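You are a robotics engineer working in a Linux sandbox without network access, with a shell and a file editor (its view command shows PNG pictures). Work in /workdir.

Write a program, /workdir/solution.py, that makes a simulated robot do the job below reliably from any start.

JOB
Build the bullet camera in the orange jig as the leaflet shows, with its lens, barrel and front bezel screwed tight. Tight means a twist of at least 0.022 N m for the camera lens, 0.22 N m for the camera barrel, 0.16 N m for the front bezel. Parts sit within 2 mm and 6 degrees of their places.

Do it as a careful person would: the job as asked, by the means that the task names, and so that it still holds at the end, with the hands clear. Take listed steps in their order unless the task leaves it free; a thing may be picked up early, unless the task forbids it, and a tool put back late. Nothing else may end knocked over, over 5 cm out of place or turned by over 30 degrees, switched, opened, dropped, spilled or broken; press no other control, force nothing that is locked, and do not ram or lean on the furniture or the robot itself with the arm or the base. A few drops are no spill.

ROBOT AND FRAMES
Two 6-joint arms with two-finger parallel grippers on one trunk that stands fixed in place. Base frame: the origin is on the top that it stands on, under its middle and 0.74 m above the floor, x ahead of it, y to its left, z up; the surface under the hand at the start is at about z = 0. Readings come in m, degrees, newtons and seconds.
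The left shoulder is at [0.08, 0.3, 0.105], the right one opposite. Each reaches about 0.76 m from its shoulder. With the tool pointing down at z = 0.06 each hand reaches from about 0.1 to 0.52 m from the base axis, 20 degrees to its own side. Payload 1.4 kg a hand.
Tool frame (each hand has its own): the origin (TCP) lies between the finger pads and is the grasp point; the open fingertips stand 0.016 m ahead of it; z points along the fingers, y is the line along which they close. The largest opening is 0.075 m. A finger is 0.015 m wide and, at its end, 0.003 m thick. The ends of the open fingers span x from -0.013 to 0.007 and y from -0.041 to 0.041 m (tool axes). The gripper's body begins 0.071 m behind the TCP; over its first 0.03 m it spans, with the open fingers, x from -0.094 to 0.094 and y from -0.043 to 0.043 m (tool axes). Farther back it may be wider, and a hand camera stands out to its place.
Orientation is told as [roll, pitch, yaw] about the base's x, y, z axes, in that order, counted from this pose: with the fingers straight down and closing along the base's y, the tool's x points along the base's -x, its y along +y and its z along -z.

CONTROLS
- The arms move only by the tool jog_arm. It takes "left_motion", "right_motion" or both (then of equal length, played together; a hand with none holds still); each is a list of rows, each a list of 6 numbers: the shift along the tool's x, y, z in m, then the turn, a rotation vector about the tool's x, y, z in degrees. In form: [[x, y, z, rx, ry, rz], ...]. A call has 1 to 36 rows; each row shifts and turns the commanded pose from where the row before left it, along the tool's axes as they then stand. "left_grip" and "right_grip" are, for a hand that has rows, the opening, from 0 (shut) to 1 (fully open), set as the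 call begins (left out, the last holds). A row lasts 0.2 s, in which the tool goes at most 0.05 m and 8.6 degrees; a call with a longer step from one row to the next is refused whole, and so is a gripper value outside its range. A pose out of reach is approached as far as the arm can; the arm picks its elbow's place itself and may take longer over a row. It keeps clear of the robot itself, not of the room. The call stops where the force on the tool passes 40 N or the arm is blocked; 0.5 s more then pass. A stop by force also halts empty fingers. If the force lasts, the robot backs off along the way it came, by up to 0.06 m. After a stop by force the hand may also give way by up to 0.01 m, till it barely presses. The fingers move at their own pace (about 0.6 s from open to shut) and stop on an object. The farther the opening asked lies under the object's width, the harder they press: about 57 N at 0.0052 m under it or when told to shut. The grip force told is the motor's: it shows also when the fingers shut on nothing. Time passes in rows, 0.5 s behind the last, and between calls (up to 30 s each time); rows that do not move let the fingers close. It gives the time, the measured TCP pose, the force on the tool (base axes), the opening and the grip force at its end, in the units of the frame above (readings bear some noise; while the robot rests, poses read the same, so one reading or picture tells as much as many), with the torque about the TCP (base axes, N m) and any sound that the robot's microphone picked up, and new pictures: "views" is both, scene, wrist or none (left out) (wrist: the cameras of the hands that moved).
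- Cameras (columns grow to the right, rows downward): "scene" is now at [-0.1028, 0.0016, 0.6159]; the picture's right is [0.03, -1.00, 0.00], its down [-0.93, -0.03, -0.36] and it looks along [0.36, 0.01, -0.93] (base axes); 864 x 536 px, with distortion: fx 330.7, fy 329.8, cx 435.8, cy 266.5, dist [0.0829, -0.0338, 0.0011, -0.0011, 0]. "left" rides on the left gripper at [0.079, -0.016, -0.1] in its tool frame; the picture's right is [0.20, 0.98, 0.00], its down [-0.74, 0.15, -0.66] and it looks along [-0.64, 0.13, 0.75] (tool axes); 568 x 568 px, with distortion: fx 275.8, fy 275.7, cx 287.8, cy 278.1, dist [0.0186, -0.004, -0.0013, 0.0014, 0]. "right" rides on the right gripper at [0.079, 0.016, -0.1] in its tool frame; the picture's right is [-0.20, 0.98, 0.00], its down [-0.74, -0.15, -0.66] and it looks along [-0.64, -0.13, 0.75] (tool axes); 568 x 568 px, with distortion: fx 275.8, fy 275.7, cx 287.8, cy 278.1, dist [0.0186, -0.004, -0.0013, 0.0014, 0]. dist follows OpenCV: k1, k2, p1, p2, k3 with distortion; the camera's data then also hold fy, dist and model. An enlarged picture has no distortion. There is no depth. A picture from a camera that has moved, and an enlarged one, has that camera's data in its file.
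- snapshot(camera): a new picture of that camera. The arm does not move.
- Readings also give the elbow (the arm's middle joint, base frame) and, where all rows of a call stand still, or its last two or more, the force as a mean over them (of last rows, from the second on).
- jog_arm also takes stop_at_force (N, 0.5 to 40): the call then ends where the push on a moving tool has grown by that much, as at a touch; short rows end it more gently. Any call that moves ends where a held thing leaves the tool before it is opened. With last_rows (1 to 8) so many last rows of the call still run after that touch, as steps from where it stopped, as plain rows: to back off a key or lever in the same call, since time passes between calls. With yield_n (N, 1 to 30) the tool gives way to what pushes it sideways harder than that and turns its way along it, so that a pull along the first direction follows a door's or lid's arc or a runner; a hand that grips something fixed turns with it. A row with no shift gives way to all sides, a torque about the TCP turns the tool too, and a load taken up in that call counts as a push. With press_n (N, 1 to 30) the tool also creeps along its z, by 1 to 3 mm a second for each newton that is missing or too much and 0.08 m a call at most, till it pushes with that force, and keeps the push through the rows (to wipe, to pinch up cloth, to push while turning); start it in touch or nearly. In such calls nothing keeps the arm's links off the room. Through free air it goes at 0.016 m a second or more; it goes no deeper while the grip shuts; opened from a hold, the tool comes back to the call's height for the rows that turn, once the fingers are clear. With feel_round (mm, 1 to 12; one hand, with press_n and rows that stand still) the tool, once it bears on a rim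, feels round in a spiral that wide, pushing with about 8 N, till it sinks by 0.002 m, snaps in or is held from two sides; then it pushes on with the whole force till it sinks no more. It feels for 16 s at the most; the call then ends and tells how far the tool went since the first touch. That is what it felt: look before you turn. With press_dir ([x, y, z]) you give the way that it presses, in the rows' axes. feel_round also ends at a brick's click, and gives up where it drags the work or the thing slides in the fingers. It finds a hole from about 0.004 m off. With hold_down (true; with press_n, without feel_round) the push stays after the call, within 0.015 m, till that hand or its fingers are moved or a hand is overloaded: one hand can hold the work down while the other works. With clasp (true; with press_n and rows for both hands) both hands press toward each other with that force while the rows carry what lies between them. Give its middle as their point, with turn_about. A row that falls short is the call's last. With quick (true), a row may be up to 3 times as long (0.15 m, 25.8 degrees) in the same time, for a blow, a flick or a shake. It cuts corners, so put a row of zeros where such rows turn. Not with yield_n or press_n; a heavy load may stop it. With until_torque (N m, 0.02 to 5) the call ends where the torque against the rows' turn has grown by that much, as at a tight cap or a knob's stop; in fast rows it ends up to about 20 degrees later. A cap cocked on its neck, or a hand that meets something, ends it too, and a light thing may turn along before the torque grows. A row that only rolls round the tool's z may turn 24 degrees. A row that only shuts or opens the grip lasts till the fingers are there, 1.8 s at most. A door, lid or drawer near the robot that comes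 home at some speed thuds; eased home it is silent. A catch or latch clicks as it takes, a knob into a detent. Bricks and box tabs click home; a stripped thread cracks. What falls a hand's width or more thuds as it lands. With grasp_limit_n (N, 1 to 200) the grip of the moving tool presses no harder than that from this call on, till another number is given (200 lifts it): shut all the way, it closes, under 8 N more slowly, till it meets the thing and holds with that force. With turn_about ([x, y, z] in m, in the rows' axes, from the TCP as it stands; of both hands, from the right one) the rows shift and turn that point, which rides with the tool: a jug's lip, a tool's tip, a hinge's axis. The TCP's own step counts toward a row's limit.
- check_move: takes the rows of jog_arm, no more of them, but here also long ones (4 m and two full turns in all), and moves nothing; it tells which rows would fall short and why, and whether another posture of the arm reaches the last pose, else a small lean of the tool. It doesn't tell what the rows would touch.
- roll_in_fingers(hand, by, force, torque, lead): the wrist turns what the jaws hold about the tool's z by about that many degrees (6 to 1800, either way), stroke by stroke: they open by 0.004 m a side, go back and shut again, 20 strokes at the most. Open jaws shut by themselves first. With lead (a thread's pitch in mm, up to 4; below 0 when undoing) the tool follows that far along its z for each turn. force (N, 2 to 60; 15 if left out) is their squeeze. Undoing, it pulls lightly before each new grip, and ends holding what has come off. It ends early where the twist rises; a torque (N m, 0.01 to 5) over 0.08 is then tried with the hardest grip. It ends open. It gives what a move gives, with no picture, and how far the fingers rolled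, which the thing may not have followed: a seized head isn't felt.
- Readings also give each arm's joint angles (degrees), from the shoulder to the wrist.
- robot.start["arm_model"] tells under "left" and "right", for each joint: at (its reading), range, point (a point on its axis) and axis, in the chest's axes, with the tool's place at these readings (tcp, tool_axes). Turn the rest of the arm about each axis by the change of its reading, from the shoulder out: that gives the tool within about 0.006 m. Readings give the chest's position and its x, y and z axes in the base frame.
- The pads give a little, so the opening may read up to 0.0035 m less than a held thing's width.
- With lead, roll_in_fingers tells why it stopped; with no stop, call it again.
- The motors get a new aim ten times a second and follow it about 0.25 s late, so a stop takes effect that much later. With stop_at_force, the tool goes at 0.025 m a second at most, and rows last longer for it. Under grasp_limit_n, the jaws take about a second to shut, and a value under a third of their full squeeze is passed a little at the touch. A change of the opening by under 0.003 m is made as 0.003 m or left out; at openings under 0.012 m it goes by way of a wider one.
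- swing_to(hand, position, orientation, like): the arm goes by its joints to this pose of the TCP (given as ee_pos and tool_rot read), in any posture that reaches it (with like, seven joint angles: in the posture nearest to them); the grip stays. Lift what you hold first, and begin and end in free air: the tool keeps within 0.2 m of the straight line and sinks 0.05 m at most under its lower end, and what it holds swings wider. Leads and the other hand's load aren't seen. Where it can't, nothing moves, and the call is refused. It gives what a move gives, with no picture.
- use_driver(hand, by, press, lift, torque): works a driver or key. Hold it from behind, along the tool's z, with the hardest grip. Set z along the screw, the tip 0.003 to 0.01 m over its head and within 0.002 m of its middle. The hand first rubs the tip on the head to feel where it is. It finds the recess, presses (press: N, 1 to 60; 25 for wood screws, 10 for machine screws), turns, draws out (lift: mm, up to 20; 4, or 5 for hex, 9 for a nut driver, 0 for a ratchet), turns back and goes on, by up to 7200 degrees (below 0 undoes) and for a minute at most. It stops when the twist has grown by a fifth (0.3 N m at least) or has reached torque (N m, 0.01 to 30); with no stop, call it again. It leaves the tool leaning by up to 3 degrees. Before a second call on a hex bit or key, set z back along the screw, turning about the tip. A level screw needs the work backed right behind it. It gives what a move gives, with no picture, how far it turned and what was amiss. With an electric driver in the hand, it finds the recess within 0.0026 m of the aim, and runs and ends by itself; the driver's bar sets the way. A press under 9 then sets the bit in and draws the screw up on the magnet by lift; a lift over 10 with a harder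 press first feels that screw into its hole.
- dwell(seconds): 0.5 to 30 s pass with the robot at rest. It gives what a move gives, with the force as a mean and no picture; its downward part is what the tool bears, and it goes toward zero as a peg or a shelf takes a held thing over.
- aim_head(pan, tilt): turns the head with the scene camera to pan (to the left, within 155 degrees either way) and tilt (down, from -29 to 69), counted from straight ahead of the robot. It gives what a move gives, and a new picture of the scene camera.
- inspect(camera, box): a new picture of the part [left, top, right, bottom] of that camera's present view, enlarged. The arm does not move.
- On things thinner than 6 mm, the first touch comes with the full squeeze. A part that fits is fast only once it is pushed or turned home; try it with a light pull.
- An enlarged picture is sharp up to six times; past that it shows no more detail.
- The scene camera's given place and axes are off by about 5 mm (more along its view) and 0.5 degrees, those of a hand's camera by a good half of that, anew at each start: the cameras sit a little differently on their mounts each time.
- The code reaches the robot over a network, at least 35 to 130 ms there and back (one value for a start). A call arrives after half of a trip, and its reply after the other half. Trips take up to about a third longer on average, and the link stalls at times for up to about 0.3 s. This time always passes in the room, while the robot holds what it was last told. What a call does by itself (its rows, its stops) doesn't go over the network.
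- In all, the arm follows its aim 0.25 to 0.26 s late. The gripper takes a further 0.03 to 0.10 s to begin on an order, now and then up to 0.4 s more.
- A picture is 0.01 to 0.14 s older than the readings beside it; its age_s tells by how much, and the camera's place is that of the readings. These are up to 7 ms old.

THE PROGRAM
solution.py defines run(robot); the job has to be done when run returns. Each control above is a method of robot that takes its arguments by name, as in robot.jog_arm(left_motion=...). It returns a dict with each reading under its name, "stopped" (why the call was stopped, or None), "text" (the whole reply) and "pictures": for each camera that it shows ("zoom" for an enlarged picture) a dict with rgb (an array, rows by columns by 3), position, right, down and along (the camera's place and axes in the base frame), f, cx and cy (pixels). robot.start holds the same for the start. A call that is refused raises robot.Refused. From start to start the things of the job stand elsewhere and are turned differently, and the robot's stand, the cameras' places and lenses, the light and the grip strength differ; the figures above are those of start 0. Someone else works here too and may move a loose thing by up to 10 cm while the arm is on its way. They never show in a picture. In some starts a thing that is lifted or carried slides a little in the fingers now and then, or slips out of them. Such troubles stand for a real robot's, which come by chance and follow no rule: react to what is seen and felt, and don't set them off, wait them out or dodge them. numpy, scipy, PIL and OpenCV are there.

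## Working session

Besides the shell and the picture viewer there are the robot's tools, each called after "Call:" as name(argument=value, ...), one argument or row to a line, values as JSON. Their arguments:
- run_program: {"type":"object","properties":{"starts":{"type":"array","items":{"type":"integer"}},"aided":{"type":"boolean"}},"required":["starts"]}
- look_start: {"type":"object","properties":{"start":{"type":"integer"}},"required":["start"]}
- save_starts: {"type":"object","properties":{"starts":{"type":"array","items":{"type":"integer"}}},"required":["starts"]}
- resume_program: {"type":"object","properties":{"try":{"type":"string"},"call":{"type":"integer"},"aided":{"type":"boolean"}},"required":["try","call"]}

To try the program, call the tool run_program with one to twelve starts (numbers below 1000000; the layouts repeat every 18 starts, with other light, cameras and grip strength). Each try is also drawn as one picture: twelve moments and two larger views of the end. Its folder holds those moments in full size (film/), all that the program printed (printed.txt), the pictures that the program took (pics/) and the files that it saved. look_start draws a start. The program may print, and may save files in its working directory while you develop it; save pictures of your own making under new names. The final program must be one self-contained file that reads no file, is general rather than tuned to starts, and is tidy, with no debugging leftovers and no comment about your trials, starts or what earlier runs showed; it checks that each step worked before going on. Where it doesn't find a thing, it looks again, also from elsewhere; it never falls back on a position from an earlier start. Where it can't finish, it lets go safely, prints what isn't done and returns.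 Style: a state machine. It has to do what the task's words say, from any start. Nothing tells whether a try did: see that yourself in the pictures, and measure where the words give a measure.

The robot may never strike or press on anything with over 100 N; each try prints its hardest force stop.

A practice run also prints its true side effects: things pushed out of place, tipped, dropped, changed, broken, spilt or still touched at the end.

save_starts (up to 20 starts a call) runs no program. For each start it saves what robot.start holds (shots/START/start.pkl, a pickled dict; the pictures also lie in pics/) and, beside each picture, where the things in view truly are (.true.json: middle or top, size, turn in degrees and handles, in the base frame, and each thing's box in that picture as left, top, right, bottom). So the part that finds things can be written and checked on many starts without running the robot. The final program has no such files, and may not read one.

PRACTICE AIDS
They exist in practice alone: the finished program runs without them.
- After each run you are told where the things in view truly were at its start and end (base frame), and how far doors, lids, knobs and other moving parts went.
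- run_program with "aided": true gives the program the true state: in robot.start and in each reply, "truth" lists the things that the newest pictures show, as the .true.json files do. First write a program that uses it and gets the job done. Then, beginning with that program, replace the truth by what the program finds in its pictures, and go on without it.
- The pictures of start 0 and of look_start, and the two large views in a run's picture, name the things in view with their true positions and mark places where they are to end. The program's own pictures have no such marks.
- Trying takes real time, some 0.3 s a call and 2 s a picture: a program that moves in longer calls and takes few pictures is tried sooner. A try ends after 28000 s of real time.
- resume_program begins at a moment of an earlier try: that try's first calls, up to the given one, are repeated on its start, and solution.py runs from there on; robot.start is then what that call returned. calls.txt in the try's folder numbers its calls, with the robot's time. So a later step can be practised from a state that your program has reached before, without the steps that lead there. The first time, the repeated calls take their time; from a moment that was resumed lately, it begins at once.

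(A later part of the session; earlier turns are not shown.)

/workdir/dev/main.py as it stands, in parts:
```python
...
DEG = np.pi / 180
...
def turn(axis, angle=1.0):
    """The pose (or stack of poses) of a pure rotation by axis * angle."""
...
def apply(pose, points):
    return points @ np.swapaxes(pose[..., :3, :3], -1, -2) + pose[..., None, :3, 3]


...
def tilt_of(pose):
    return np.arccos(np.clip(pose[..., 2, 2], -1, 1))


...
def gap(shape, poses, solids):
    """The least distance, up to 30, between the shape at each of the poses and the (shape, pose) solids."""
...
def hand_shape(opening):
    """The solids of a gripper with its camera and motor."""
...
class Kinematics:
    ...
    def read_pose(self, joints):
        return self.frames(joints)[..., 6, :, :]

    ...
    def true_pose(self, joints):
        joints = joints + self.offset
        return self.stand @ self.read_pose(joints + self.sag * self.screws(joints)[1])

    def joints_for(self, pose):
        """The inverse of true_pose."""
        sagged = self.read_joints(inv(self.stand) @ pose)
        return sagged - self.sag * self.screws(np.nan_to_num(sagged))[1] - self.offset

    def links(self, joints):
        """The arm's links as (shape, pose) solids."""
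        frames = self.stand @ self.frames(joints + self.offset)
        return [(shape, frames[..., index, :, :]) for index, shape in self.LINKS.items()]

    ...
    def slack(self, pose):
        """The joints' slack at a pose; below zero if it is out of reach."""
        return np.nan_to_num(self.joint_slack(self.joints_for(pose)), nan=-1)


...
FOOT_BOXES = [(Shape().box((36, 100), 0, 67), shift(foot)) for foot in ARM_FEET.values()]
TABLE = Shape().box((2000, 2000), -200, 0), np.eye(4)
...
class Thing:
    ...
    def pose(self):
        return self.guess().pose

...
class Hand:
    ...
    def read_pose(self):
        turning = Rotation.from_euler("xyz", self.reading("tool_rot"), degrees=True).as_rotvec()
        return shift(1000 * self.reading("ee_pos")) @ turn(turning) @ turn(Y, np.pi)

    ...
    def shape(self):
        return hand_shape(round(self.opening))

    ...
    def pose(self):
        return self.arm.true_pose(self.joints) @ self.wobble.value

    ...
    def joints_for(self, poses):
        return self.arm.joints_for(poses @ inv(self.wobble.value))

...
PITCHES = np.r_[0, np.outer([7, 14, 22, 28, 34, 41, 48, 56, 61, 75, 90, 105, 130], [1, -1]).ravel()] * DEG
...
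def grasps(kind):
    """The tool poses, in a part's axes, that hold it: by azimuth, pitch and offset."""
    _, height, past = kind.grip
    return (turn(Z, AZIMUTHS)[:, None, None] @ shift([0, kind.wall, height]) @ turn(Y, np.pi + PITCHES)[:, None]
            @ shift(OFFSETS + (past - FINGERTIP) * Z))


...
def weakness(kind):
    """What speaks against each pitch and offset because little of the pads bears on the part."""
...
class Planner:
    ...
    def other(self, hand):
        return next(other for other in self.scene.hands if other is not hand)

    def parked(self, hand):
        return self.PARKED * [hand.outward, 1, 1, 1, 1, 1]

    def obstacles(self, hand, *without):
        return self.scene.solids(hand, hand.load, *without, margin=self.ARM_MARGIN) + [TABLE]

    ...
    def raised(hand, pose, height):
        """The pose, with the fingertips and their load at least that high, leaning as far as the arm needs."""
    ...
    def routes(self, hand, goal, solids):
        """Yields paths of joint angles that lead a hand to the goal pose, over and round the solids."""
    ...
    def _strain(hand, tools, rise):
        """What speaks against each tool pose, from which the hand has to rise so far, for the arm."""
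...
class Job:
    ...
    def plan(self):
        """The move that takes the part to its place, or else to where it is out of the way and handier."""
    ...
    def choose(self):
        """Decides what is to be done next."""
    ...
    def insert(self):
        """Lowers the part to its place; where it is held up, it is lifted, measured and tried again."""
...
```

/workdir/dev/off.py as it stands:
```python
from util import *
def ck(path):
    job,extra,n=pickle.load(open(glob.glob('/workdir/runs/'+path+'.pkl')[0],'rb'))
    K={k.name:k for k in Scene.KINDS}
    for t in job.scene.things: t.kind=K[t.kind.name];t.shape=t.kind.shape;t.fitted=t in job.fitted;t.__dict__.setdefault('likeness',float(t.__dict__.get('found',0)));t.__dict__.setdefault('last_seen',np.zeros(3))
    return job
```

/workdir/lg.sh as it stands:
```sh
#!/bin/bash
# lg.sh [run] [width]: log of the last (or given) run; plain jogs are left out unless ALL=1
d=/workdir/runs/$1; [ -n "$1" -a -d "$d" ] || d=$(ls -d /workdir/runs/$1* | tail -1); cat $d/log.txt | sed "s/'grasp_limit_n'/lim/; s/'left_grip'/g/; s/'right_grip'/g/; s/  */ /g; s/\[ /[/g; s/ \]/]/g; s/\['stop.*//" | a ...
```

View /tmp/m2.png

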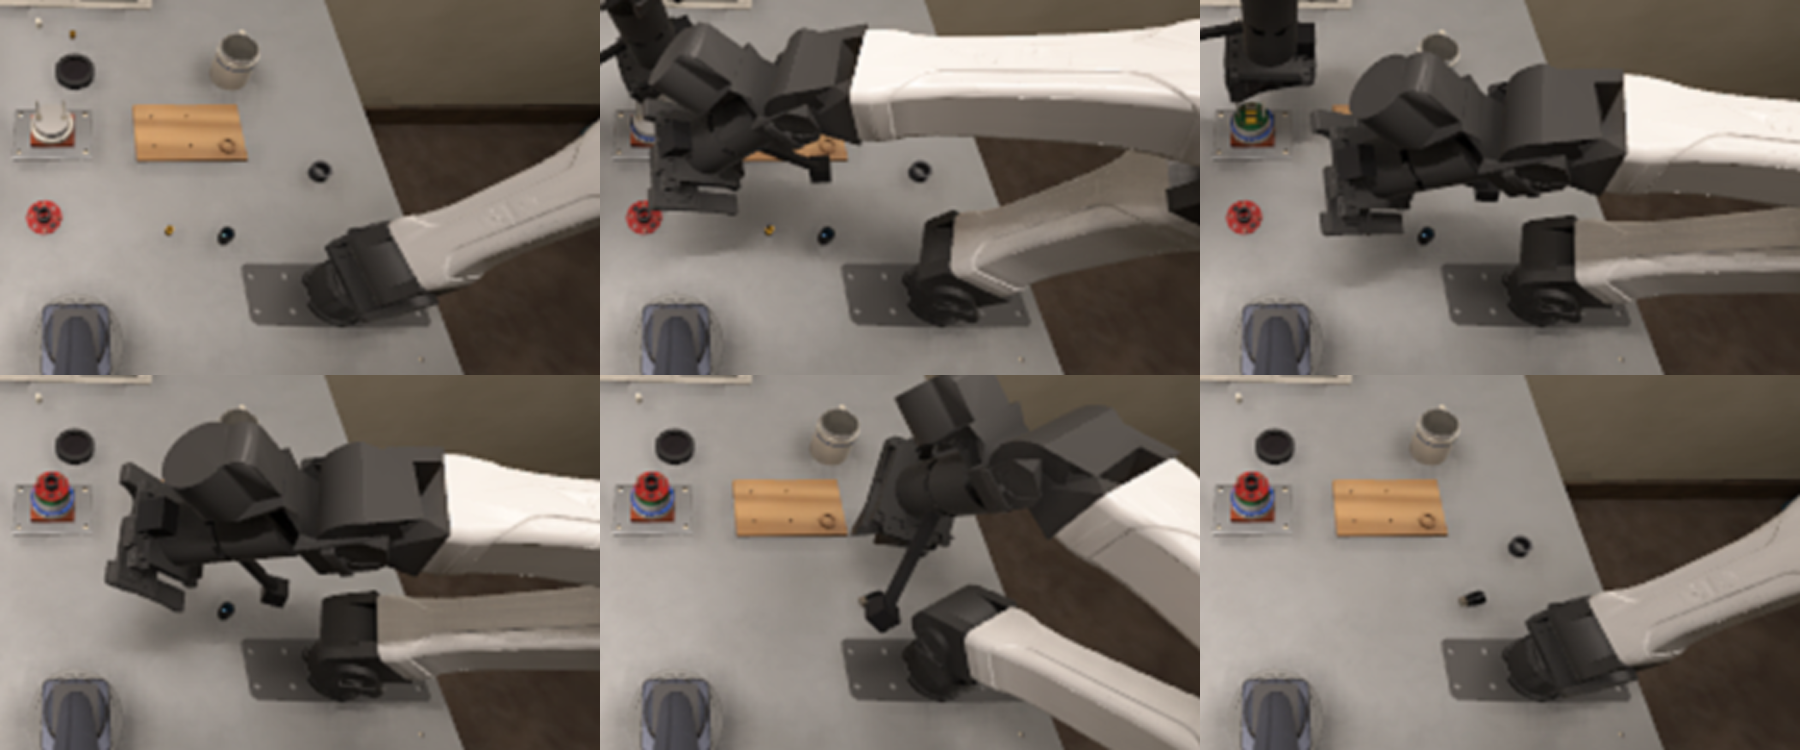

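```bash
cd /workdir; cat src/c_arm.py
```

```text
# ---------------------------------------------------------------- arms

class Kinematics:
    """One arm's geometry, as read from its motors and as calibrated.

    Its six angles have the same sense in both arms: the tool's rotation is
    Rz(q0) Ry(q1 + q2 + q3) Rx(q4) Rz(q5).
    """
    SHOULDER = np.array([20.0, 0, 105])
    UPPER_ARM = np.array([0, 0, 264.0])
    FOREARM = np.array([-60.0, 0, 245])
    WRIST = np.array([0, 0, 74.0])
    HAND = np.array([44, 0, 166.3])
    HAND_MASS_AT = np.array([-37.0, 0, -110, 1])
    AXES = np.array([Z, Y, Y, Y, X, Z])
    LIMITS = np.array([[-145, -87, 8, -87, -80, -117], [145, 117, 174, 87, 80, 117]]) * DEG
    LINKS = {1: Shape().box((36, 50), -35, 300, rims=(0, 0)),
             2: Shape().box((40, 36), -30, 275, (-50, 0), (0, 0)),
             3: Shape().tube(36, -30, 45, rims=(0, 0)).box((66, 31), 45, 105, (-33, 0), (0, 0))}

    def __init__(self, foot):
        self.foot = foot
        self.offset = np.zeros(6)
        self.sag = np.zeros(6)
        self.stand = np.eye(4)

    def frames(self, joints):
        """The frames of the six joints and of the tool, as read."""
        links = [self.foot, self.SHOULDER, self.UPPER_ARM, self.FOREARM, self.WRIST, np.zeros(3)]
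        steps = shift(links) @ turn(self.AXES, joints)
        frames = [steps[..., 0, :, :]]
        for index in range(1, 6):
            frames.append(frames[-1] @ steps[..., index, :, :])
        return np.stack(frames + [frames[-1] @ shift(self.HAND)], -3)

    def read_pose(self, joints):
        return self.frames(joints)[..., 6, :, :]

    def read_joints(self, pose):
        """The inverse of read_pose; NaN where the arm is too short."""
        wrist = pose[..., :3, 3] - pose[..., :3, :3] @ self.HAND - self.foot
        swing = np.arctan2(wrist[..., 1], wrist[..., 0])
        hand = turn(Z, -swing) @ pose
        pitch = np.arctan2(hand[..., 0, 2], hand[..., 2, 2]) % (2 * np.pi)
        out = norm(wrist[..., :2]) - self.SHOULDER[0] - self.WRIST[2] * np.sin(pitch)
        up = wrist[..., 2] - self.SHOULDER[2] - self.WRIST[2] * np.cos(pitch)
        upper, fore = norm(self.UPPER_ARM), norm(self.FOREARM)
        with np.errstate(invalid="ignore"):
            bend = np.arccos((out ** 2 + up ** 2 - upper ** 2 - fore ** 2) / (2 * upper * fore))
        shoulder = np.arctan2(out, up) - np.arctan2(fore * np.sin(bend), upper + fore * np.cos(bend))
        elbow = bend - np.arctan2(self.FOREARM[0], self.FOREARM[2])
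        return np.stack([swing, shoulder, elbow, pitch - shoulder - elbow,
                         -np.arcsin(np.clip(hand[..., 1, 2], -1, 1)),
                         np.arctan2(hand[..., 1, 0], hand[..., 1, 1])], -1)

    def screws(self, joints):
        """Each joint's twist in the base frame, and the lever of the hand's weight about it."""
        frames = self.stand @ self.frames(joints)
        axes = np.einsum("...jab,jb->...ja", frames[..., :6, :3, :3], self.AXES)
        points = frames[..., :6, :3, 3]
        mass = (frames[..., 6:, :3, :] @ self.HAND_MASS_AT)
        return np.concatenate([np.cross(points, axes), axes], -1), np.cross(mass - points, axes)[..., 2]

    def true_pose(self, joints):
        joints = joints + self.offset
        return self.stand @ self.read_pose(joints + self.sag * self.screws(joints)[1])

    def joints_for(self, pose):
        """The inverse of true_pose."""
        sagged = self.read_joints(inv(self.stand) @ pose)
        return sagged - self.sag * self.screws(np.nan_to_num(sagged))[1] - self.offset

    def links(self, joints):
        """The arm's links as (shape, pose) solids."""
        frames = self.stand @ self.frames(joints + self.offset)
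        return [(shape, frames[..., index, :, :]) for index, shape in self.LINKS.items()]

    @property
    def limits(self):
        """The joint angles that neither the controller nor the true end stops forbid."""
        return np.clip(self.LIMITS, *(0.98 * self.LIMITS - self.offset))

    def elbow_room(self, joints):
        """How much further the elbow may fold before the hand, or sooner its camera, nears the upper arm."""
        elbow, pitch, swing, roll = np.moveaxis(joints[..., 2:], -1, 0) / DEG
        camera_inward = np.exp(-((roll - 10 * np.sign(self.foot[1]) - 0.5 * swing) / 25) ** 4)
        return (191.5 - 0.71 * pitch - camera_inward * (31.5 - 0.27 * pitch) - elbow) * DEG

    def shoulder_room(self, joints):
        """About how much further the shoulder may lean back before the wrist nears the first joint's axis."""
        wrist = self.frames(joints * [0, 1, 1, 1, 0, 0])[..., 4, :3, 3] - self.foot
        return (wrist[..., 0] - 70) / 250

    def path_through(self, corners):
        """Joint angles at short steps through the corners, bent so that the arm keeps clear of itself."""
        inside = np.clip(corners, *self.limits)
        path = paced(inside, abs(np.diff(inside, axis=0)).max(1) / (2 * DEG))
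        for joint, sense, room in (2, 1, self.elbow_room(path)), (1, -1, self.shoulder_room(path)):
            wanted = np.minimum(np.linspace(room[0], room[-1], len(path)), 4 * DEG)
            path[:, joint] += sense * np.minimum(room - wanted, 0)
        return np.vstack([corners[0], path])

    def joint_slack(self, joints):
        """How far the joint nearest to its end is from it."""
        low, high = self.limits
        return np.min([np.minimum(joints - low, high - joints).min(-1), self.elbow_room(joints),
                       self.shoulder_room(np.nan_to_num(joints))], axis=0)

    def slack(self, pose):
        """The joints' slack at a pose; below zero if it is out of reach."""
        return np.nan_to_num(self.joint_slack(self.joints_for(pose)), nan=-1)
```

```bash
cd /workdir/dev; cat > /tmp/k1.py <<'E'
import sys; sys.path.insert(0,'/workdir/dev')
from off import *
j=ck('060_start110/ck/388')
j.choose(); p=j.part; m=j.plan(); h=m.hand
goal=j.pilot.raised(h,p.pose@m.grasp,p.top+15)
print(p.middle,p.top,h.pose[:3,3],goal[:3,3],h.opening)
path=next(j.pilot.routes(h,goal,j.pilot.obstacles(h,j.pilot.other(h))))
P=h.arm.true_pose(path)
for T,g in list(zip(P,gap(h.shape,P,[(p.shape,p.pose)])))[::3]: print(T[:3,3].round(),g.round(1),apply(T,h.shape.skin)[:,2].min().round())
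j=ck('060_start110/ck/398');h=j.scene.hands[1]
print('after',h.pose[:3,3],apply(h.pose,h.shape.skin)[:,2].min())
j=ck('060_start110/ck/423');j.choose();p=j.part
print(p.pose.round(2))
solids=j.scene.solids(p,*j.scene.hands)+[TABLE]
for h in j.scene.hands:
    uphill=turn(Z,np.arctan2(p.pose[2,1],p.pose[2,0]))
    tools=p.pose@uphill@grasps(p.kind)
    sl=h.arm.slack(tools)/DEG; lean=180-tilt_of(tools)/DEG
    c=j.pilot._strain(h,tools,25)+weakness(p.kind)/2
    print(h.side,'reach',(sl>1).sum(),((sl>1)&(lean<62)).sum(),np.isfinite(c).sum())
    idx=np.argwhere(np.isfinite(c))
    T=tools[np.isfinite(c)]
    if len(T):
        op=hand_shape(25);q=h.arm.joints_for(T);o=j.pilot.other(h)
        g1=gap(op,T,solids);g2=gap(op,h.arm.read_pose(q),FOOT_BOXES)-6;g3=gap(op,h.arm.read_pose(q),o.arm.links(j.pilot.parked(o)))-6
        r=np.min([g1,g2,g3],0)
        for i in np.argsort(-r)[:8]: print(idx[i],PITCHES[idx[i][1]]/DEG,g1[i].round(1),g2[i].round(1),g3[i].round(1),(q[i]/DEG).round(),(180-tilt_of(T[i])/DEG).round())
E
python3 /tmp/k1.py; grep -n "FOOT_BOXES =" -A3 main.py; grep -n "def table_grid" -A10 main.py
```

```text
[ 124.87 -186.3    15.01] 30.29830968582805 [147.57 -69.19 126.82] [ 123.78 -186.95   61.7 ] 65.8
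[146. -70. 125.] 30.0 103.0
[148. -79. 121.] 30.0 100.0
[148. -98. 112.] 30.0 93.0
[ 146. -116.  105.] 30.0 87.0
[ 142. -135.  100.] 30.0 83.0
[ 137. -153.   98.] 30.0 81.0
[ 131. -170.   99.] 30.0 81.0
[ 124. -186.  101.] 30.0 85.0
[ 124. -186.   78.] 30.0 62.0
after [ 123.47 -188.13   61.78] 45.4815870500166
[[   0.96   -0.      0.27  139.64]
 [   0.27    0.01   -0.96 -234.5 ]
 [   0.      1.      0.01    8.23]
 [   0.      0.      0.      1.  ]]
left reach 128 58 56
[11 26  3] -130.0 -0.6 0.7 4.5 [-78.  38.  85.  11.   9. -17.] 43.0
[11 26  5] -130.0 -0.9 1.5 4.8 [-78.  39.  84.  12.   9. -17.] 43.0
[11 26  2] -130.0 -1.7 0.6 4.2 [-78.  38.  85.  11.   9. -17.] 43.0
[11 26  4] -130.0 -2.0 1.1 4.5 [-78.  39.  83.  12.   9. -17.] 43.0
[11 26  1] -130.0 -2.8 -0.0 4.0 [-78.  39.  85.  11.   9. -17.] 43.0
[10 26  3] -130.0 -3.8 14.6 17.6 [-73.  39.  88.   5.  24. -24.] 49.0
[11 26  0] -130.0 -3.9 -0.1 3.7 [-78.  39.  84.  11.   9. -17.] 43.0
[10 26  5] -130.0 -4.1 15.6 16.9 [-73.  40.  87.   5.  24. -24.] 49.0
right reach 825 249 77
[22 21  3] 90.0 -0.1 20.5 24.0 [ 35.  -0. 138.  71. -12. -72.] 30.0
[22 21  2] 90.0 -1.4 19.8 24.0 [ 35.  -0. 138.  71. -12. -72.] 30.0
[22 23  3] 105.0 -1.4 10.1 24.0 [ 48.   6. 136.  71.  -4. -62.] 34.0
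[22 21  7] 90.0 -2.7 20.0 24.0 [ 34.  -0. 139.  71. -11. -73.] 30.0
[22 23  2] 105.0 -2.7 9.5 24.0 [ 48.   6. 137.  71.  -4. -62.] 34.0
[22 21  1] 90.0 -2.7 19.0 24.0 [ 35.  -0. 138.  71. -12. -72.] 30.0
[22 21  5] 90.0 -2.8 18.6 24.0 [ 36.   0. 138.  70. -12. -71.] 30.0
[22 23  7] 105.0 -3.1 10.3 24.0 [ 47.   6. 137.  71.  -4. -62.] 34.0
741:FOOT_BOXES = [(Shape().box((36, 100), 0, 67), shift(foot)) for foot in ARM_FEET.values()]
742-TABLE = Shape().box((2000, 2000), -200, 0), np.eye(4)
743-
744-
750:def table_grid(pitch):
751-    xs, ys = np.meshgrid(*(np.arange(low, high, pitch) for low, high in WORK_AREA.T))
752-    return np.c_[xs.ravel(), ys.ravel(), np.zeros(xs.size)]
753-
754-
755-def attitudes(kind, toppled):
756-    """The ways in which a thing may rest, about its middle: upright, or else leaning and lying."""
757-    if toppled:
758-        leans = (14, 28, 90, 103) if kind.may_lie else (14, 28, 42)
759-        turns = [turn(Z, way * DEG) @ turn(X, lean * DEG)
760-                 for lean in leans for way in range(0, 360, 15 if lean > 45 else 45)]
```

```bash
cd /workdir; for s in 90 102 103 94 96 111 113 115 116; do echo "## $s $(grep '==' runs/060_start$s/log.txt | tail -1 | cut -c1-60)"; grep "BLIND\|Setback\|DROP \|aside\.\|== search" runs/060_start$s/log.txt | cut -c1-110; done
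```

```text
## 90 [1038] == run_down 12 front bezel r 3652s  
[168] SAY Setback: the sealing ring does not sit in its place.
[176] SAY Setback: the sealing ring lies otherwise than it seemed to.
[330] == search 5 sensor board r 1115s  
[424] SAY Setback: the sensor board lies otherwise than it seemed to.
[452] SAY The sensor board was set aside.
[526] SAY The camera lens was set aside.
[613] BLIND
[639] DROP nylon spacer [295. -18.  83.]
[640] SAY Setback: the right arm was stopped: practice drop.
[654] SAY Setback: the fingers did not get round the nylon spacer.
[691] BLIND
[697] == search 8 nylon spacer r 2460s  
[809] BLIND
## 102 [1172] == check 11 camera barrel r 3720s  
[159] BLIND
[263] == search 4 brass spacer r 851s  
[396] SAY Setback: the brass spacer was not found.
[400] == search 4 brass spacer r 1255s  
[539] SAY Setback: the brass spacer was not found.
[543] == search 4 brass spacer r 1689s  
[645] SAY Setback: the brass spacer lies otherwise than it seemed to.
[777] BLIND
[879] BLIND
[931] BLIND
[1003] DROP lens hood [364.  -5. 122.]
[1004] SAY Setback: the left arm was stopped: practice drop.
[1007] == search 10 lens hood r 2967s  
## 103 [960] == tighten 12 front bezel r 3618s  
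[122] DROP sealing ring [420. 235. 104.]
[123] SAY Setback: the left arm was stopped: practice drop.
[128] == search 1 sealing ring r 437s  
[382] SAY The camera lens was set aside.
[488] DROP nylon spacer [345.  70. 120.]
[489] SAY Setback: the right arm was stopped: practice drop.
[535] BLIND
[541] == search 8 nylon spacer r 1736s  
[584] SAY The nylon spacer was set aside.
[604] DROP nylon spacer [177. 111. 113.]
[605] SAY Setback: the right arm was stopped: practice drop.
[608] == search 8 nylon spacer r 2048s  
[717] SAY Setback: the lens hood is not seen where it was.
[883] BLIND
## 94 [934] == finish 13 front bezel r 3628s  
[107] BLIND
[283] BLIND
[353] DROP camera lens [ 231. -301.   86.]
[354] SAY Setback: the right arm was stopped: practice drop.
[357] == search 6 camera lens r 1088s  
[562] DROP diode ring [404.  84. 125.]
[563] SAY Setback: the left arm was stopped: practice drop.
[566] == search 9 diode ring r 1795s  
[584] SAY Setback: the diode ring lies otherwise than it seemed to.
[648] DROP lens hood [ 484. -326.  117.]
[649] SAY Setback: the right arm was stopped: practice drop.
[654] == search 10 lens hood r 2093s  
## 96 [938] == finish 13 front bezel l 3563s  
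[119] DROP sealing ring [411. 263. 119.]
[120] SAY Setback: the left arm was stopped: practice drop.
[123] == search 1 sealing ring r 424s  
[160] SAY Setback: the left arm was stopped: stopped in row 3 (left hand): the held thing left the tool; the c
[163] == search 1 sealing ring r 519s  
[465] BLIND
[610] SAY Setback: the nylon spacer lies otherwise than it seemed to.
## 111 [875] == finish 13 front bezel r 3341s  
[151] SAY Setback: the sealing ring does not sit in its place.
[280] SAY Setback: the brass spacer is not seen where it was.
[287] SAY Setback: the brass spacer is not seen where it was.
[297] SAY Setback: there is no way to take the brass spacer.
[346] BLIND
[516] == search 8 nylon spacer r 1682s  
[618] BLIND
## 113 [876] == finish 13 front bezel l 3333s  
[72] SAY Setback: the tail cap lies otherwise than it seemed to.
[280] BLIND
[308] DROP sensor board [310.  48. 119.]
[309] SAY Setback: the right arm was stopped: practice drop.
[312] == search 5 sensor board r 950s  
[600] DROP lens hood [298. -50. 118.]
[601] SAY Setback: the left arm was stopped: practice drop.
[604] == search 10 lens hood r 1906s  
[657] BLIND
## 115 [830] == finish 13 front bezel l 3605s  
[108] SAY The nylon spacer was set aside.
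[384] SAY The camera lens was set aside.
## 116 [752] == finish 13 front bezel r 3062s  
[344] BLIND
```

```bash
cd /workdir; cat src/h_scene.py; cat src/e_search.py
```

```text
# ---------------------------------------------------------------- what is where

class Scene:
    """The things on the table and the robot among them, kept up to date by looking."""
    # Large and distinct things are sought first, so that they can't be taken for the small ones.
    KINDS = (LEAFLET, JIG, RIBBED_BOARD, PEG_BOARD, BARREL, CAP, RING, DIODES, BEZEL, POWER, SENSOR,
             HOOD, LENS, BRASS, BRASS, NYLON, NYLON)
    GOOD_FIT = 0.62
    SLIDING = spread(3, 3, 4, 2)  # how far a part may slide in the fingers

    def __init__(self, robot):
        self.link, self.belief = Link(robot), Belief()
        self.head = Head(self.link, self.belief)
        self.hands = [Hand(self.link, self.belief, side) for side in ARM_FEET]
        self.things = [Thing(self.belief, kind) for kind in self.KINDS]

    def the(self, kind):
        return next(thing for thing in self.things if thing.kind is kind)

    def solids(self, *without, margin=0):
        """The (shape, pose) of everything known but these things and hands, with a margin round the arms."""
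        return ([TRUNK] + [solid for hand in self.hands if hand not in without for solid in hand.solids(margin)]
                + [(thing.shape, thing.pose) for thing in self.things if thing.found and thing not in without])

    def _measure(self, view, shape, predict, others, turns=(), play=0):
        """Fits a shape near its predicted pose in the camera's axes; gives the fit and its noise.

        It is also tried turned by so many degrees, and play is a covariance that widens the search.
        """
        guess = predict()
        doubt = self.belief.doubt(guess) + play
        reach = min(60, 3 * np.sqrt(np.trace(doubt[:3, :3])))
        loose = 9 * doubt + spread(1, 1, 1, 1)

        def better(fit, starts):
            fits = [fit] + [view.match(shape, start, loose, others) for start in starts]
            return max(fits, key=lambda rival: (rival.merit + 0.02 * (rival is fit))
                       * (4 + view.colour_share(shape, rival.pose, others)))

        fit = better(view.match(shape, guess.pose, loose, others),
                     [pose for _, pose in view.slide(shape, guess.pose, reach, count=2)])
        if fit.score < self.GOOD_FIT and doubt[3, 3] > (3 * DEG) ** 2:
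            leans = turn(np.vstack([Shape.ring(lean * DEG, 0, count=8) for lean in (12, 24, 36)]))
            starts = [view.slide(shape, pose, reach)[0]
                      for pose in guess.pose @ shift(shape.middle) @ leans @ shift(-shape.middle)]
            fit = better(fit, [pose for _, pose in sorted(starts, key=lambda start: -start[0])[:3]])
        if turns and doubt[5, 5] > (0.8 * DEG) ** 2:
            fit = better(fit, fit.pose @ turn(Z, np.array(turns) * DEG))
        eye = inv(fit.pose)[:3, 3]
        noise = 4 * inv(fit.information + inv(spread(100, 100, 300, 300)))
        noise[:3, :3] += (np.outer(eye, eye) * (0.002 + 0.25 / shape.radius) ** 2
                          + np.eye(3) * (0.1 ** 2 + eye @ eye * 3e-4 ** 2))
        about_middle = adjoint(shift(shape.middle))
        return fit, noise + about_middle @ spread(0, 0, 0.2 + 8 / shape.radius, 0.2) @ about_middle.T

    def sight(self, camera, view, thing, least=0.45, wary=False, any_turn=False):
        """Measures a thing in a view. Gives its score: 0 if it is not there, None if it is too hidden to tell.

        Unless wary, a good fit far from the expected pose is taken for a loose thing having moved.
        """
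        def predict():
            return camera.guess().inverse() @ thing.guess()

        view.pose = camera.guess().pose
        others = self.solids(thing)
        points, _, _, lengths = view.outline(thing.shape, predict().pose)
        share_in_sight = lengths[view.clear(apply(predict().pose, points), others)].sum()
        missed = 0 if share_in_sight > 0.6 else None
        if share_in_sight < 0.2:
            return missed
        turns = []
        if thing.kind.grip and thing.kind.symmetry and not thing.fitted:
            turns = [-9, -6, -3, 3, 6, 9, *range(12, any_turn * 360 // thing.kind.symmetry - 6, 6)]
        fit, noise = self._measure(view, thing.shape, predict, others, turns)
        if fit.score < self.GOOD_FIT and thing.carrier is camera.carrier:
            slid = self._measure(view, thing.shape, predict, others, turns, self.SLIDING)
            fit, noise = slid if slid[0].score > max(0.55, fit.score + 0.1) else (fit, noise)
        if fit.score < least or fit.share_seen < 0.15:
            return missed
        surprise = self.belief.surprise(predict(), fit.pose, noise)
        if surprise < (8 if thing.fitted and not wary else 5.5):
            noise *= max(1, surprise / 2.5) ** 2
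        elif wary or thing.fitted or thing.kind is JIG or fit.score < 0.56:
            return missed
        else:
            thing.unknown.value[:] = thing.unknown.value @ turn(Z, yaw_of(inv(predict().pose) @ fit.pose))
            thing.loosen(spread(5, 5, 6, 10) if thing.kind.grip else spread(5, 0, 0, 3))
        self.belief.observe(predict, fit.pose, noise)
        return fit.merit

    def look(self, camera, *things, margin=8, **options):
        """Takes one picture of the things and measures them; gives their scores."""
        points = np.vstack([apply(thing.pose, thing.shape.skin) for thing in things])
        view = camera.look(np.vstack([points + margin * way for way in (X, -X, Y, -Y)]))
        return [self.sight(camera, view, thing, **options) for thing in things]

    def look_at_fingers(self, hand):
        """Measures where a hand's camera sits, by the outlines of its own fingers."""
        shape = finger_shape(hand.opening)

        def predict():
            return hand.camera.mount.guess().inverse()

        view = hand.camera.look(apply(hand.pose, 1.2 * shape.skin))
        fit, noise = self._measure(view, shape, predict, ())
        if fit.score > 0.8 and self.belief.surprise(predict(), fit.pose, noise) < 5:
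            self.belief.observe(predict, fit.pose, noise)
            return True
        return False

    def examine(self, camera, part):
        """Looks closely at a loose part, and round it if it is not as expected; tells whether it was seen."""
        part.loosen(spread(2, 2, 1, 2))
        least = 0.45 if part.is_sure else 0.55
        score = self.look(camera, part, margin=12, least=least, any_turn=True)[0]
        if not score or score < 0.65:
            around = camera.look(part.middle + (part.shape.radius + 90) * np.array([X, -X, Y, -Y]))
            if not self.find(part, camera, [around], max(0.55, (score or 0) + 0.03)) and not score:
                part.misses += 1
                if score == 0 and not part.carrier or part.misses > 2:
                    part.dismiss()
                return False
        part.misses = 0
        self.rest(part)
        return True

    def rest(self, part):
        """Takes a part to rest on what is just under it, and to stand upright if it nearly does."""
        pose, sure = part.pose, inv(spread(1000, 1000, 1000, 1000))
        upright = shift(part.middle) @ turn(Z, yaw_of(pose)) @ shift(-part.shape.middle)
        level = spread(1000, 1000, 0.15, 1000)
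        if tilt_of(pose) < 5 * DEG and self.belief.surprise(part.guess(), upright, level) < 4:
            pose, sure = upright, inv(level)
        poses = lift(np.arange(3, -4, -0.1)) @ pose
        contact = (gap(part.shape, poses, self.solids(part, *self.hands) + [TABLE]) < 0.05).argmax()
        if contact:
            pose = poses[contact]
            sure[:3, :3] += np.outer(pose[2, :3], pose[2, :3]) / 0.4 ** 2
        self.belief.observe(part.guess, pose, inv(sure))

    def take_in_hand(self, hand, part):
        """Takes in that the pads hold a part by its middle, with its axis in their plane."""
        part.pass_to(hand, spread(0.7, 0.4, 1, 1))
        hand.load, part.likeness = part, 1
        if not part.kind.wall:
            held = part.unknown.value @ lift(part.kind.grip[1])
            point = self.belief.certain(inv(part.unknown.value) @ shift(held[:3, 3]))
            centred = shift(held[:3, 3] * [1, 0, 1]) @ turn(np.cross(held[:3, 2], -held[1, 2] * Y))
            across = np.r_[0, 0, 0, np.cross(held[:3, 2], Y)]
            sure = np.diag([1e-4, 1 / 0.2 ** 2, 1e-4, 1, 1, 1]) + np.outer(across, across) / (0.7 * DEG) ** 2
            self.belief.observe(lambda: part.unknown.guess() @ point, centred, inv(sure))

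    def tiles(self):
        """Pictures from the head that cover the work area."""
        return [self.head.camera.look(np.array([[x, y - 250, 0], [x, y + 250, 0]]))
                for x in (130, 400) for y in (-340, 0, 310)]

    def find(self, thing, camera, views, least, thorough=False):
        """Seeks a thing in the views and looks closely at the likeliest spots; tells whether it was found."""
        kind, solids = thing.kind, self.solids(thing, margin=-15)
        best = 0, None, None
        known = [other for other in self.things if other.found and other is not thing]
        twins = [other.middle for other in known if other.kind is kind]
        parts = [(Shape().hull(other.shape.skin), other.pose) for other in known
                 if other.kind.grip and other.shape.radius > 0.9 * kind.shape.radius]

        def on_a_part(view, place):
            eye = view.pose[:3, 3]
            return not in_sight(np.array([2 * place - eye]), eye, parts)[0]

        def in_line(view, place, others):
            sight = unit(place - view.pose[:3, 3])
            return any(norm(np.cross(sight, place - other)) < 7 for other in others)

        spots = (spot for spot in propose(views, kind, solids, thorough)
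                 if not in_line(*spot, twins) and (thorough or not on_a_part(*spot)))
        for view, place in islice(spots, 8 if thorough else 3):
            if kind is not LEAFLET:
                view = camera.look(place + (thing.shape.radius + 12) * np.array([X, -X, Y, -Y]))
            score, pose = identify(view, kind, place, solids)
            middle = apply(pose, thing.shape.middle)[0] if score else place
            if in_line(view, middle, twins):
                continue
            score *= 0.65 if on_a_part(view, place) else 1
            score *= 0.8 if in_line(view, middle, thing.mistaken_at) else 1
            best = max(best, (score, pose, view), key=lambda hit: hit[0])
            if score > max(0.6, least):
                break
        score, pose, view = best
        if score < least:
            return False
        if not kind.grip or tilt_of(pose) < 4 * DEG:
            pose = shift(pose[:3, 3]) @ turn(Z, yaw_of(pose))
        rested = rest_along_sight(view, thing.shape, pose, solids if kind.grip else ())
        thing.lose()
        thing.put(pose if rested is None else rested, spread(8, 2.5, 4, 5) if kind.grip else spread(10, 0.1, 0.05, 3))
        thing.likeness = score
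        self.sight(camera, view, thing, least=0.35)
        return True

    def survey(self):
        """Checks from the head that the loose things are where they were, and seeks those that aren't."""
        camera, tiles = self.head.camera, self.tiles()
        for thing in self.things:
            if thing.found and not thing.carrier and thing.kind not in (JIG, LEAFLET):
                if self.look(camera, thing)[0] == 0:
                    thing.lose()
        overview = None
        for thing in self.things:
            if not thing.found:
                if not thing.kind.grip:
                    overview = overview or [camera.look(np.array([[100, -450, 0], [100, 450, 0], [700, 0, 260]]))]
                views = tiles if thing.kind.grip else overview
                if not self.find(thing, camera, views, 0.55):
                    self.find(thing, camera, views, 0.45, thorough=True)


# ---------------------------------------------------------------- searching

WORK_AREA = np.array([[-40, -580], [680, 520]])
ARM_FEET = {"left": np.array([60.0, 300, 0]), "right": np.array([60.0, -300, 0])}


def trunk_shape():
    shape = Shape().tube(58, 0, 15, rims=(0, 0)).box((35, 42), 0, 250, (-5, 0), (0, 0))
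    for foot in ARM_FEET.values():
        shape.tube(50, 0, 65, at=foot[:2], rims=(0, 0))
    return shape


TRUNK = trunk_shape(), np.eye(4)
# The robot keeps its hands out of a box round each arm's foot and foot plate.
FOOT_BOXES = [(Shape().box((36, 100), 0, 67), shift(foot)) for foot in ARM_FEET.values()]
TABLE = Shape().box((2000, 2000), -200, 0), np.eye(4)


def spread(across, up, tilt, yaw):
    """A covariance from standard deviations in mm and degrees."""
    return np.diag(np.square([across, across, up, tilt * DEG, tilt * DEG, yaw * DEG]))


def table_grid(pitch):
    xs, ys = np.meshgrid(*(np.arange(low, high, pitch) for low, high in WORK_AREA.T))
    return np.c_[xs.ravel(), ys.ravel(), np.zeros(xs.size)]


def attitudes(kind, toppled):
    """The ways in which a thing may rest, about its middle: upright, or else leaning and lying."""
    if toppled:
        leans = (14, 28, 90, 103) if kind.may_lie else (14, 28, 42)
        turns = [turn(Z, way * DEG) @ turn(X, lean * DEG)
                 for lean in leans for way in range(0, 360, 15 if lean > 45 else 45)]
    elif kind is LEAFLET:
        turns = turn(Z, np.arange(-120, -60, 1.5) * DEG)
    else:
        step = np.clip(7 / kind.shape.radius, 3 * DEG, 10 * DEG)
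        turns = turn(Z, np.arange(0, 2 * np.pi / kind.symmetry, step) if kind.symmetry else [0])
    return np.array(turns) @ shift(-kind.shape.middle)


def rest_along_sight(view, shape, pose, solids):
    """Moves a pose along the line of sight until the shape rests on the table or on the solids."""
    ray = apply(pose, shape.middle)[0] - view.pose[:3, 3]
    skin = apply(pose, shape.skin)
    core = apply(pose, shape.skin + 2.5 * unit(shape.middle - shape.skin)) + Z
    above = skin.mean(0) + (shape.radius + 15) * Z
    for step in (np.arange(25) - skin[:, 2].min())[:, None] * ray / ray[2]:
        if in_sight(core + step, above + step, solids).all():
            return shift(step) @ pose
    return None


def propose(views, kind, solids, thorough):
    """Yields (view, place) for the spots that look most like a thing of this kind."""
    shape, hits, places = kind.shape, [], []
    ways = attitudes(kind, False)[::7 if kind.grip else 2]
    if thorough and kind.grip:
        ways = np.concatenate([ways, attitudes(kind, True)[::5]])
    for view in views:
        # The lower the camera, the sooner a thing looks otherwise from spot to spot.
        height = max(view.pose[2, 3], 200)
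        reach = np.clip(shape.radius, 60, 90) * min(1, height / 550)
        spots = table_grid(1.9 * reach) + Z * shape.middle[2]
        for spot, seen in zip(spots, apply(inv(view.pose), spots)):
            if not 80 < seen[2] < 2.3 * height or not view.shows(view.project(seen), -reach * view.focal / seen[2]):
                continue
            if thorough or all(view.colour_area(colour, seen, reach + 20) > 0.1 * shape.radius ** 2
                               for colour, _ in shape.paints):
                hits += [(score, view, view.pose @ pose) for way in inv(view.pose) @ shift(spot) @ ways
                         for score, pose in view.slide(shape, way, reach, True, 4) if score > 0.15]
    for _, view, pose in sorted(hits, key=lambda hit: -hit[0]):
        ray = apply(pose, shape.middle)[0] - view.pose[:3, 3]
        place = view.pose[:3, 3] + ray * (shape.middle[2] - view.pose[2, 3]) / ray[2]
        outside = (np.clip(place[:2], *WORK_AREA) != place[:2]).any()
        if outside or any(norm(place - other) < 0.7 * shape.radius + 4 for other in places):
            continue
        if view.shows(view.project(apply(inv(view.pose) @ pose, shape.skin))).mean() > (0.8 if kind.grip else 0.5):
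            places.append(place)
            pose = rest_along_sight(view, shape, pose, solids)
            if pose is not None and view.clear(apply(inv(view.pose) @ pose, shape.skin), solids).mean() > 0.4:
                yield view, apply(pose, shape.middle)[0]


def identify(view, kind, place, solids):
    """The likeliest (score, pose) of a thing of this kind whose middle is near place."""
    shape = kind.shape
    loose = spread(5, 5, 8 if kind.grip else 0.5, 10)
    best = 0, None
    for toppled in (False, True) if kind.grip else (False,):
        starts = [view.slide(shape, inv(view.pose) @ shift(place) @ way, 6 + shape.radius / 6, True)[0]
                  for way in attitudes(kind, toppled)]
        for _, pose in sorted(starts, key=lambda start: -start[0])[:3]:
            if toppled and kind.symmetry:
                pose = view.match(shape, pose, loose, solids).pose
                pose = max((view.slide(shape, pose @ shift(shape.middle) @ way, 2)[0]
                            for way in attitudes(kind, False)), key=lambda start: start[0])[1]
            fit = view.match(shape, pose, loose, solids)
            score = fit.score * (0.5 + 0.5 * view.colour_share(shape, fit.pose, solids))
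            score *= min(1, 0.1 + 1.3 * fit.share_seen) * (0.93 if toppled else 1)
            if score > best[0]:
                best = score, view.pose @ fit.pose
        if best[0] > 0.7:
            break
    return best
```

```bash
cd /workdir; ./lg.sh 060_start102 130 | awk -F'[][]' '$2<660' | grep "brass\|search" | grep -v "==  *\(rec\|choo\|grasp\|lift\|carry\|ins\|let\|check\)" | awk '/ id /{split($0,a,"] "); s=a[3]+0; if (s<0.42) next} {print}' | head -60
```

```text
[35] id brass spacer [449. -205. 6.] 0.78 [456. -206.9 -9.3] t1.0 y0.0 #39
[35] see s brass spacer ok s0.86 v1.00 m0.7 [4.4 -2.8 17.3] [448.1 -203.9 -0.1] t1.2 y0.0 #40
[39] id brass spacer [274. 219. 28.] 0.50 [268.1 212.8 53.] t114.4 y-108.4 #44
[216] == approach 3 brass spacer r 745s 
[216] plan brass spacer 5.1 4.8s ('right', '', 'lean 7', '[13. 36. 81. 58. 2. 23.]', '[59. 35. 69. 70. -4. -29.]')
[222] see r brass spacer ok s0.77 v1.00 m0.9 [-0.7 1.6 0.] [448.7 -204.7 0.3] t0.9 y-0.0 #113
[226] see r brass spacer ok s0.86 v1.00 m0.6 [-0.1 0.2 -1.] [448.9 -204.9 0.] t0.0 y-0.0 #114
[234] see r brass spacer ok s0.81 v0.61 m0.6 [-0.1 0. 0.9] [449.3 -204.9 20.6] t0.2 y0.1 #115
[237] see r brass spacer ok s0.81 v0.61 m0.6 [-0.1 -0.3 2.4] [278.2 45.3 102.6] t0.3 y98.5 #118
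[241] see r brass spacer ok s0.78 v0.61 m0.7 [-0.1 -0.3 2.1] [277.6 45.4 90.8] t0.5 y98.6 #121
[242] see l brass spacer ok s0.95 v0.24 m2.1 [1. 0.1 1.4] [277.6 45.3 91.] t0.8 y98.6 #124
[245] see r brass spacer ok s0.79 v0.60 m0.6 [-0. -0.3 2.1] [276.5 45.4 88.2] t0.4 y98.7 #127
[262] see r brass spacer ok s0.66 v0.54 m0.6 [-0.2 -0.7 2.8] [275.5 46.3 51.2] t0.5 y98.6 #130
[263] see l brass spacer ok s0.67 v0.61 m0.6 [0.1 -0.1 -0.2] [276. 46.4 51.1] t0.3 y98.6 #133
[263] == seated 3 brass spacer r 851s [0.1 0.3 -0.1] t0.1 y-171.2 
[263] SAY The brass spacer is in place.
[263] == search 4 brass spacer r 851s 
[303] id brass spacer [296. 199. 17.] 0.43 [294.3 207.7 5.8] t29.4 y177.4 #160
[324] id brass spacer [419. 288. 20.] 0.47 [421.1 297.1 22.7] t104.3 y-18.4 #177
[326] id brass spacer [432. 303. 12.] 0.46 [440.7 300. 16.4] t103.3 y-109.5 #179
[327] id brass spacer [429. 298. 11.] 0.44 [441.7 300.7 13.2] t103.3 y-108.7 #180
[396] SAY Setback: the brass spacer was not found.
[400] == search 4 brass spacer r 1255s 
[493] id brass spacer [102. 32. 6.] 0.42 [101.9 30.8 1.9] t0.5 y-0.0 #305
[518] id brass spacer [468. 92. 11.] 0.58 [476.4 86.4 0.9] t0.6 y0.0 #324
[539] SAY Setback: the brass spacer was not found.
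[543] == search 4 brass spacer r 1689s 
[577] id brass spacer [295. 199. 17.] 0.44 [294.5 203.5 7.7] t30.5 y177.3 #364
[586] id brass spacer [383. 280. 13.] 0.42 [380.5 282.4 8.] t23.3 y138.0 #373
[631] id brass spacer [373. 263. 15.] 0.45 [380.7 262. 9.2] t25.8 y177.0 #410
[637] id brass spacer [110. 30. 6.] 0.71 [100.1 32.2 -0.9] t0.5 y-0.0 #413
[637] see l brass spacer ok s0.77 v1.00 m0.6 [-2.7 1.4 -4.8] [101.7 31.8 0.3] t1.6 y0.0 #414
[637] == approach 4 brass spacer r 2001s 
[637] plan brass spacer 3.5 4.6s ('left', '', 'lean 0', '[-81. 12. 115. 50. -1. -13.]', '[-57. 27. 81. 70. 0. 29.]')
[643] see l brass spacer NO s0.11 v0.22 m8.4 [-14.4 15.3 1.4] [101.7 31.8 0.3] t1.6 y0.0 #415
[645] id brass spacer [85. -34. 6.] 0.83 [84.6 -32.6 1.2] t1.0 y-0.0 #416
[645] see l brass spacer ok s0.91 v1.00 m0.3 [0.5 -0.1 -1.6] [84.8 -33.5 0.2] t0.9 y-0.0 #417
[645] SAY Setback: the brass spacer lies otherwise than it seemed to.
[647] == approach 4 brass spacer r 2038s 
[647] plan brass spacer 3.9 8.5s ('right', '', 'lean 0', '[84. 13. 114. 52. -0. -3.]', '[58. 34. 72. 75. -0. -31.]')
[653] see r brass spacer ok s0.86 v1.00 m1.5 [0.4 3.4 2.] [85.2 -30.7 1.1] t0.3 y-0.0 #418
[657] see r brass spacer ok s0.85 v1.00 m1.7 [0.4 0.7 -1.6] [85.3 -30.3 0.1] t0.0 y-0.0 #419
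```

```bash
cd /workdir; cat /tmp/r1.py | head -60; cat src/f_belief.py | sed -n 85,135p; ./lg.sh 060_start102 130 | awk -F'[][]' '$2>262 && $2<400' | grep "brass" | sed 's/id brass spacer//; s/ t[0-9].*//' | awk '{print $1,$2,$3,$4,$5}' | paste - - - - | head -30
```

```text
from r import *
j=ck('058_start103/ck/449');s=j.scene;p=j.part;h=j.hand;S=s.the(SENSOR)
def see(call,side,*things,w=None,**k):
    c,v=at(j,call,side,w)
    for t in things: r=s.sight(c,v,t,**k);print(call,t.kind.name,r and round(r,2),P(t.pose))
see(432,'r',p,w=18)
c,v=at(j,443,'r',9)
p.unknown.value[:]=lift(22.5)@p.unknown.value
s.take_in_hand(h,p);print(p.unknown.value)
see(443,'r',p,least=.35)
see(446,'r',S,p,least=.35)
see(450,'r',S,p,least=.35)
see(451,'l',S,p,least=.35)
see(456,'r',S,p,least=.35)
h.load=None;fall=(inv(j.goal(j.step.seat))@p.pose)[2,3]
p.pass_to(j.fitted[0],spread(.7,5,1.5,1.5));p.unknown.value[:]=lift(-fall)@p.unknown.value;j.allow_for_play()
see(464,'r',S,p,w=18,least=.5)
see(465,'l',S,p,least=.5)
print(j.sits(),P(inv(j.goal(j.step.seat))@p.pose))
c,v=at(j,473,'r',18);print('true px',v.project(apply(inv(v.pose),p.middle)),v.size/2)
for dz in (-10,-5,0,5): print(dz,v.project(apply(inv(v.pose),p.middle+dz*Z)).round(),[v.project(apply(inv(v.pose),p.middle+dz*w)).round() for w in (X,Y)])
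c,v=at(j,464,'r',18);pr=(c.guess().inverse()@p.guess()).pose;pts,_,_,l=v.outline(p.shape,pr);print('share',l[v.clear(apply(pr,pts),s.solids(p))].sum())
        self.likeness = 0  # how well it matched where it was found
        self.misses = 0    # in how many close looks in a row it was not seen
        self.last_seen = self.middle
        self.mistaken_at = []

    @property
    def found(self):
        return self.likeness > 0

    @property
    def is_sure(self):
        return self.likeness > 0.6

    def guess(self):
        return self.carrier.guess() @ self.unknown.guess() if self.carrier else self.unknown.guess()

    @property
    def pose(self):
        return self.guess().pose

    @property
    def middle(self):
        return apply(self.pose, self.shape.middle)[0]

    @property
    def top(self):
        return apply(self.pose, self.shape.skin)[:, 2].max()

    def loosen(self, covariance):
        """Allows for its having moved about its middle."""
        about_middle = adjoint(shift(self.shape.middle))
        self.unknown.loosen(about_middle @ covariance @ about_middle.T)

    def lose(self):
        self.pass_to(None, 0)
        if self.is_sure:
            self.last_seen = self.middle
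        self.likeness = self.misses = 0

    def dismiss(self):
        """Loses it, and takes what stands there for something else."""
        self.lose()
        self.mistaken_at.append(self.middle)

    def put(self, pose, covariance, carrier=None):
        self.carrier, self.likeness = carrier, 1
        self.unknown.become(self.unknown.belief.certain(pose), covariance)

    def pass_to(self, carrier, covariance):
        self.unknown.become(carrier.guess().inverse() @ self.guess() if carrier else self.guess(), covariance)
        self.carrier = carrier
[263] see l brass spacer	[263] == seated 3 brass	[263] SAY The brass spacer	[263] == choose 4 brass
[263] == search 4 brass	[284] [246. 454. 6.] 0.21	[285] [240. 75. 10.] 0.24	[286] [239. -16. 10.] 0.25
[287] [468. 85. 17.] 0.32	[288] [369. 198. 16.] 0.20	[289] [344. 196. 25.] 0.23	[290] [360. -52. 18.] 0.33
[291] [356. 180. 26.] 0.25	[292] [402. 75. 19.] 0.17	[293] [358. 223. 11.] 0.18	[294] [45. -397. 5.] 0.25
[298] [284. 219. 12.] 0.27	[299] [296. 198. 18.] 0.33	[300] [275. 205. 15.] 0.30	[301] [365. -55. 19.] 0.33
[302] [398. -10. 15.] 0.18	[303] [296. 199. 17.] 0.43	[304] [284. 219. 12.] 0.39	[305] [243. -23. 9.] 0.15
[306] [388. -24. 13.] 0.11	[307] [295. 221. 13.] 0.31	[308] [276. 204. 17.] 0.40	[310] [283. 220. 12.] 0.34
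[311] [296. 199. 17.] 0.36	[312] [274. 207. 14.] 0.28	[313] [365. -56. 19.] 0.35	[314] [398. -10. 15.] 0.18
[315] [295. 200. 16.] 0.39	[316] [283. 220. 12.] 0.28	[317] [242. -24. 9.] 0.15	[318] [388. -24. 12.] 0.12
[319] [382. -2. 5.] 0.05	[320] [281. 229. 13.] 0.33	[324] [419. 288. 20.] 0.47	[325] [306. 232. 20.] 0.19
[326] [432. 303. 12.] 0.46	[327] [429. 298. 11.] 0.44	[328] [420. 288. 19.] 0.37	[329] [380. 186. 30.] 0.21
[330] [357. 187. 28.] 0.21	[331] [386. 198. 28.] 0.20	[332] [394. 181. 11.] 0.32	[333] [380. 209. 27.] 0.21
[334] [353. 205. 27.] 0.22	[338] [39. 205. 6.] 0.23	[339] [78. 206. 6.] 0.23	[340] [52. 206. 6.] 0.22
[341] [88. 242. 7.] 0.11	[342] [160. 243. 5.] 0.00	[343] [165. 195. 5.] 0.00	[344] [163. 231. 6.] 0.00
[345] [49. 242. 7.] 0.08	[347] [507. -181. 8.] 0.18	[348] [507. -191. 8.] 0.18	[349] [312. -162. 5.] 0.18
[350] [462. -143. 6.] 0.15	[351] [314. -172. 5.] 0.08	[352] [405. -85. 24.] 0.19	[354] [293. 59. 22.] 0.22
[355] [244. 19. 9.] 0.28	[356] [243. 80. 10.] 0.26	[357] [247. 197. 12.] 0.23	[358] [308. 46. 9.] 0.17
[359] [252. 55. 28.] 0.25	[360] [317. 41. 10.] 0.21	[361] [246. 138. 5.] 0.00	[362] [321. 27. 5.] 0.11
[364] [283. 221. 12.] 0.39	[365] [295. 200. 17.] 0.31	[366] [293. 192. 12.] 0.36	[367] [363. -57. 18.] 0.34
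[368] [472. 78. 13.] 0.31	[369] [295. 200. 17.] 0.35	[370] [399. -10. 15.] 0.17	[371] [283. 221. 12.] 0.39
[372] [374. -44. 6.] 0.15	[373] [367. 197. 16.] 0.27	[374] [304. 287. 16.] 0.32	[378] [230. -143. 13.] 0.06
[379] [280. -131. 13.] 0.19	[380] [140. -135. 6.] 0.03	[381] [80. -210. 6.] 0.19	[382] [18. -198. 6.] 0.20
[383] [192. -64. 5.] 0.01	[384] [175. -74. 5.] 0.00	[385] [205. -56. 5.] 0.01	[389] [228. -205. 11.] 0.36
[390] [255. -194. 11.] 0.16	[391] [240. -175. 21.] 0.23	[392] [282. -64. 12.] 0.18	[393] [212. -151. 11.] 0.20
[394] [211. -138. 11.] 0.22	[395] [243. -67. 12.] 0.14	[396] [178. -28. 5.] 0.00	[396] SAY Setback: the brass
[396] == recover 4 brass			
```

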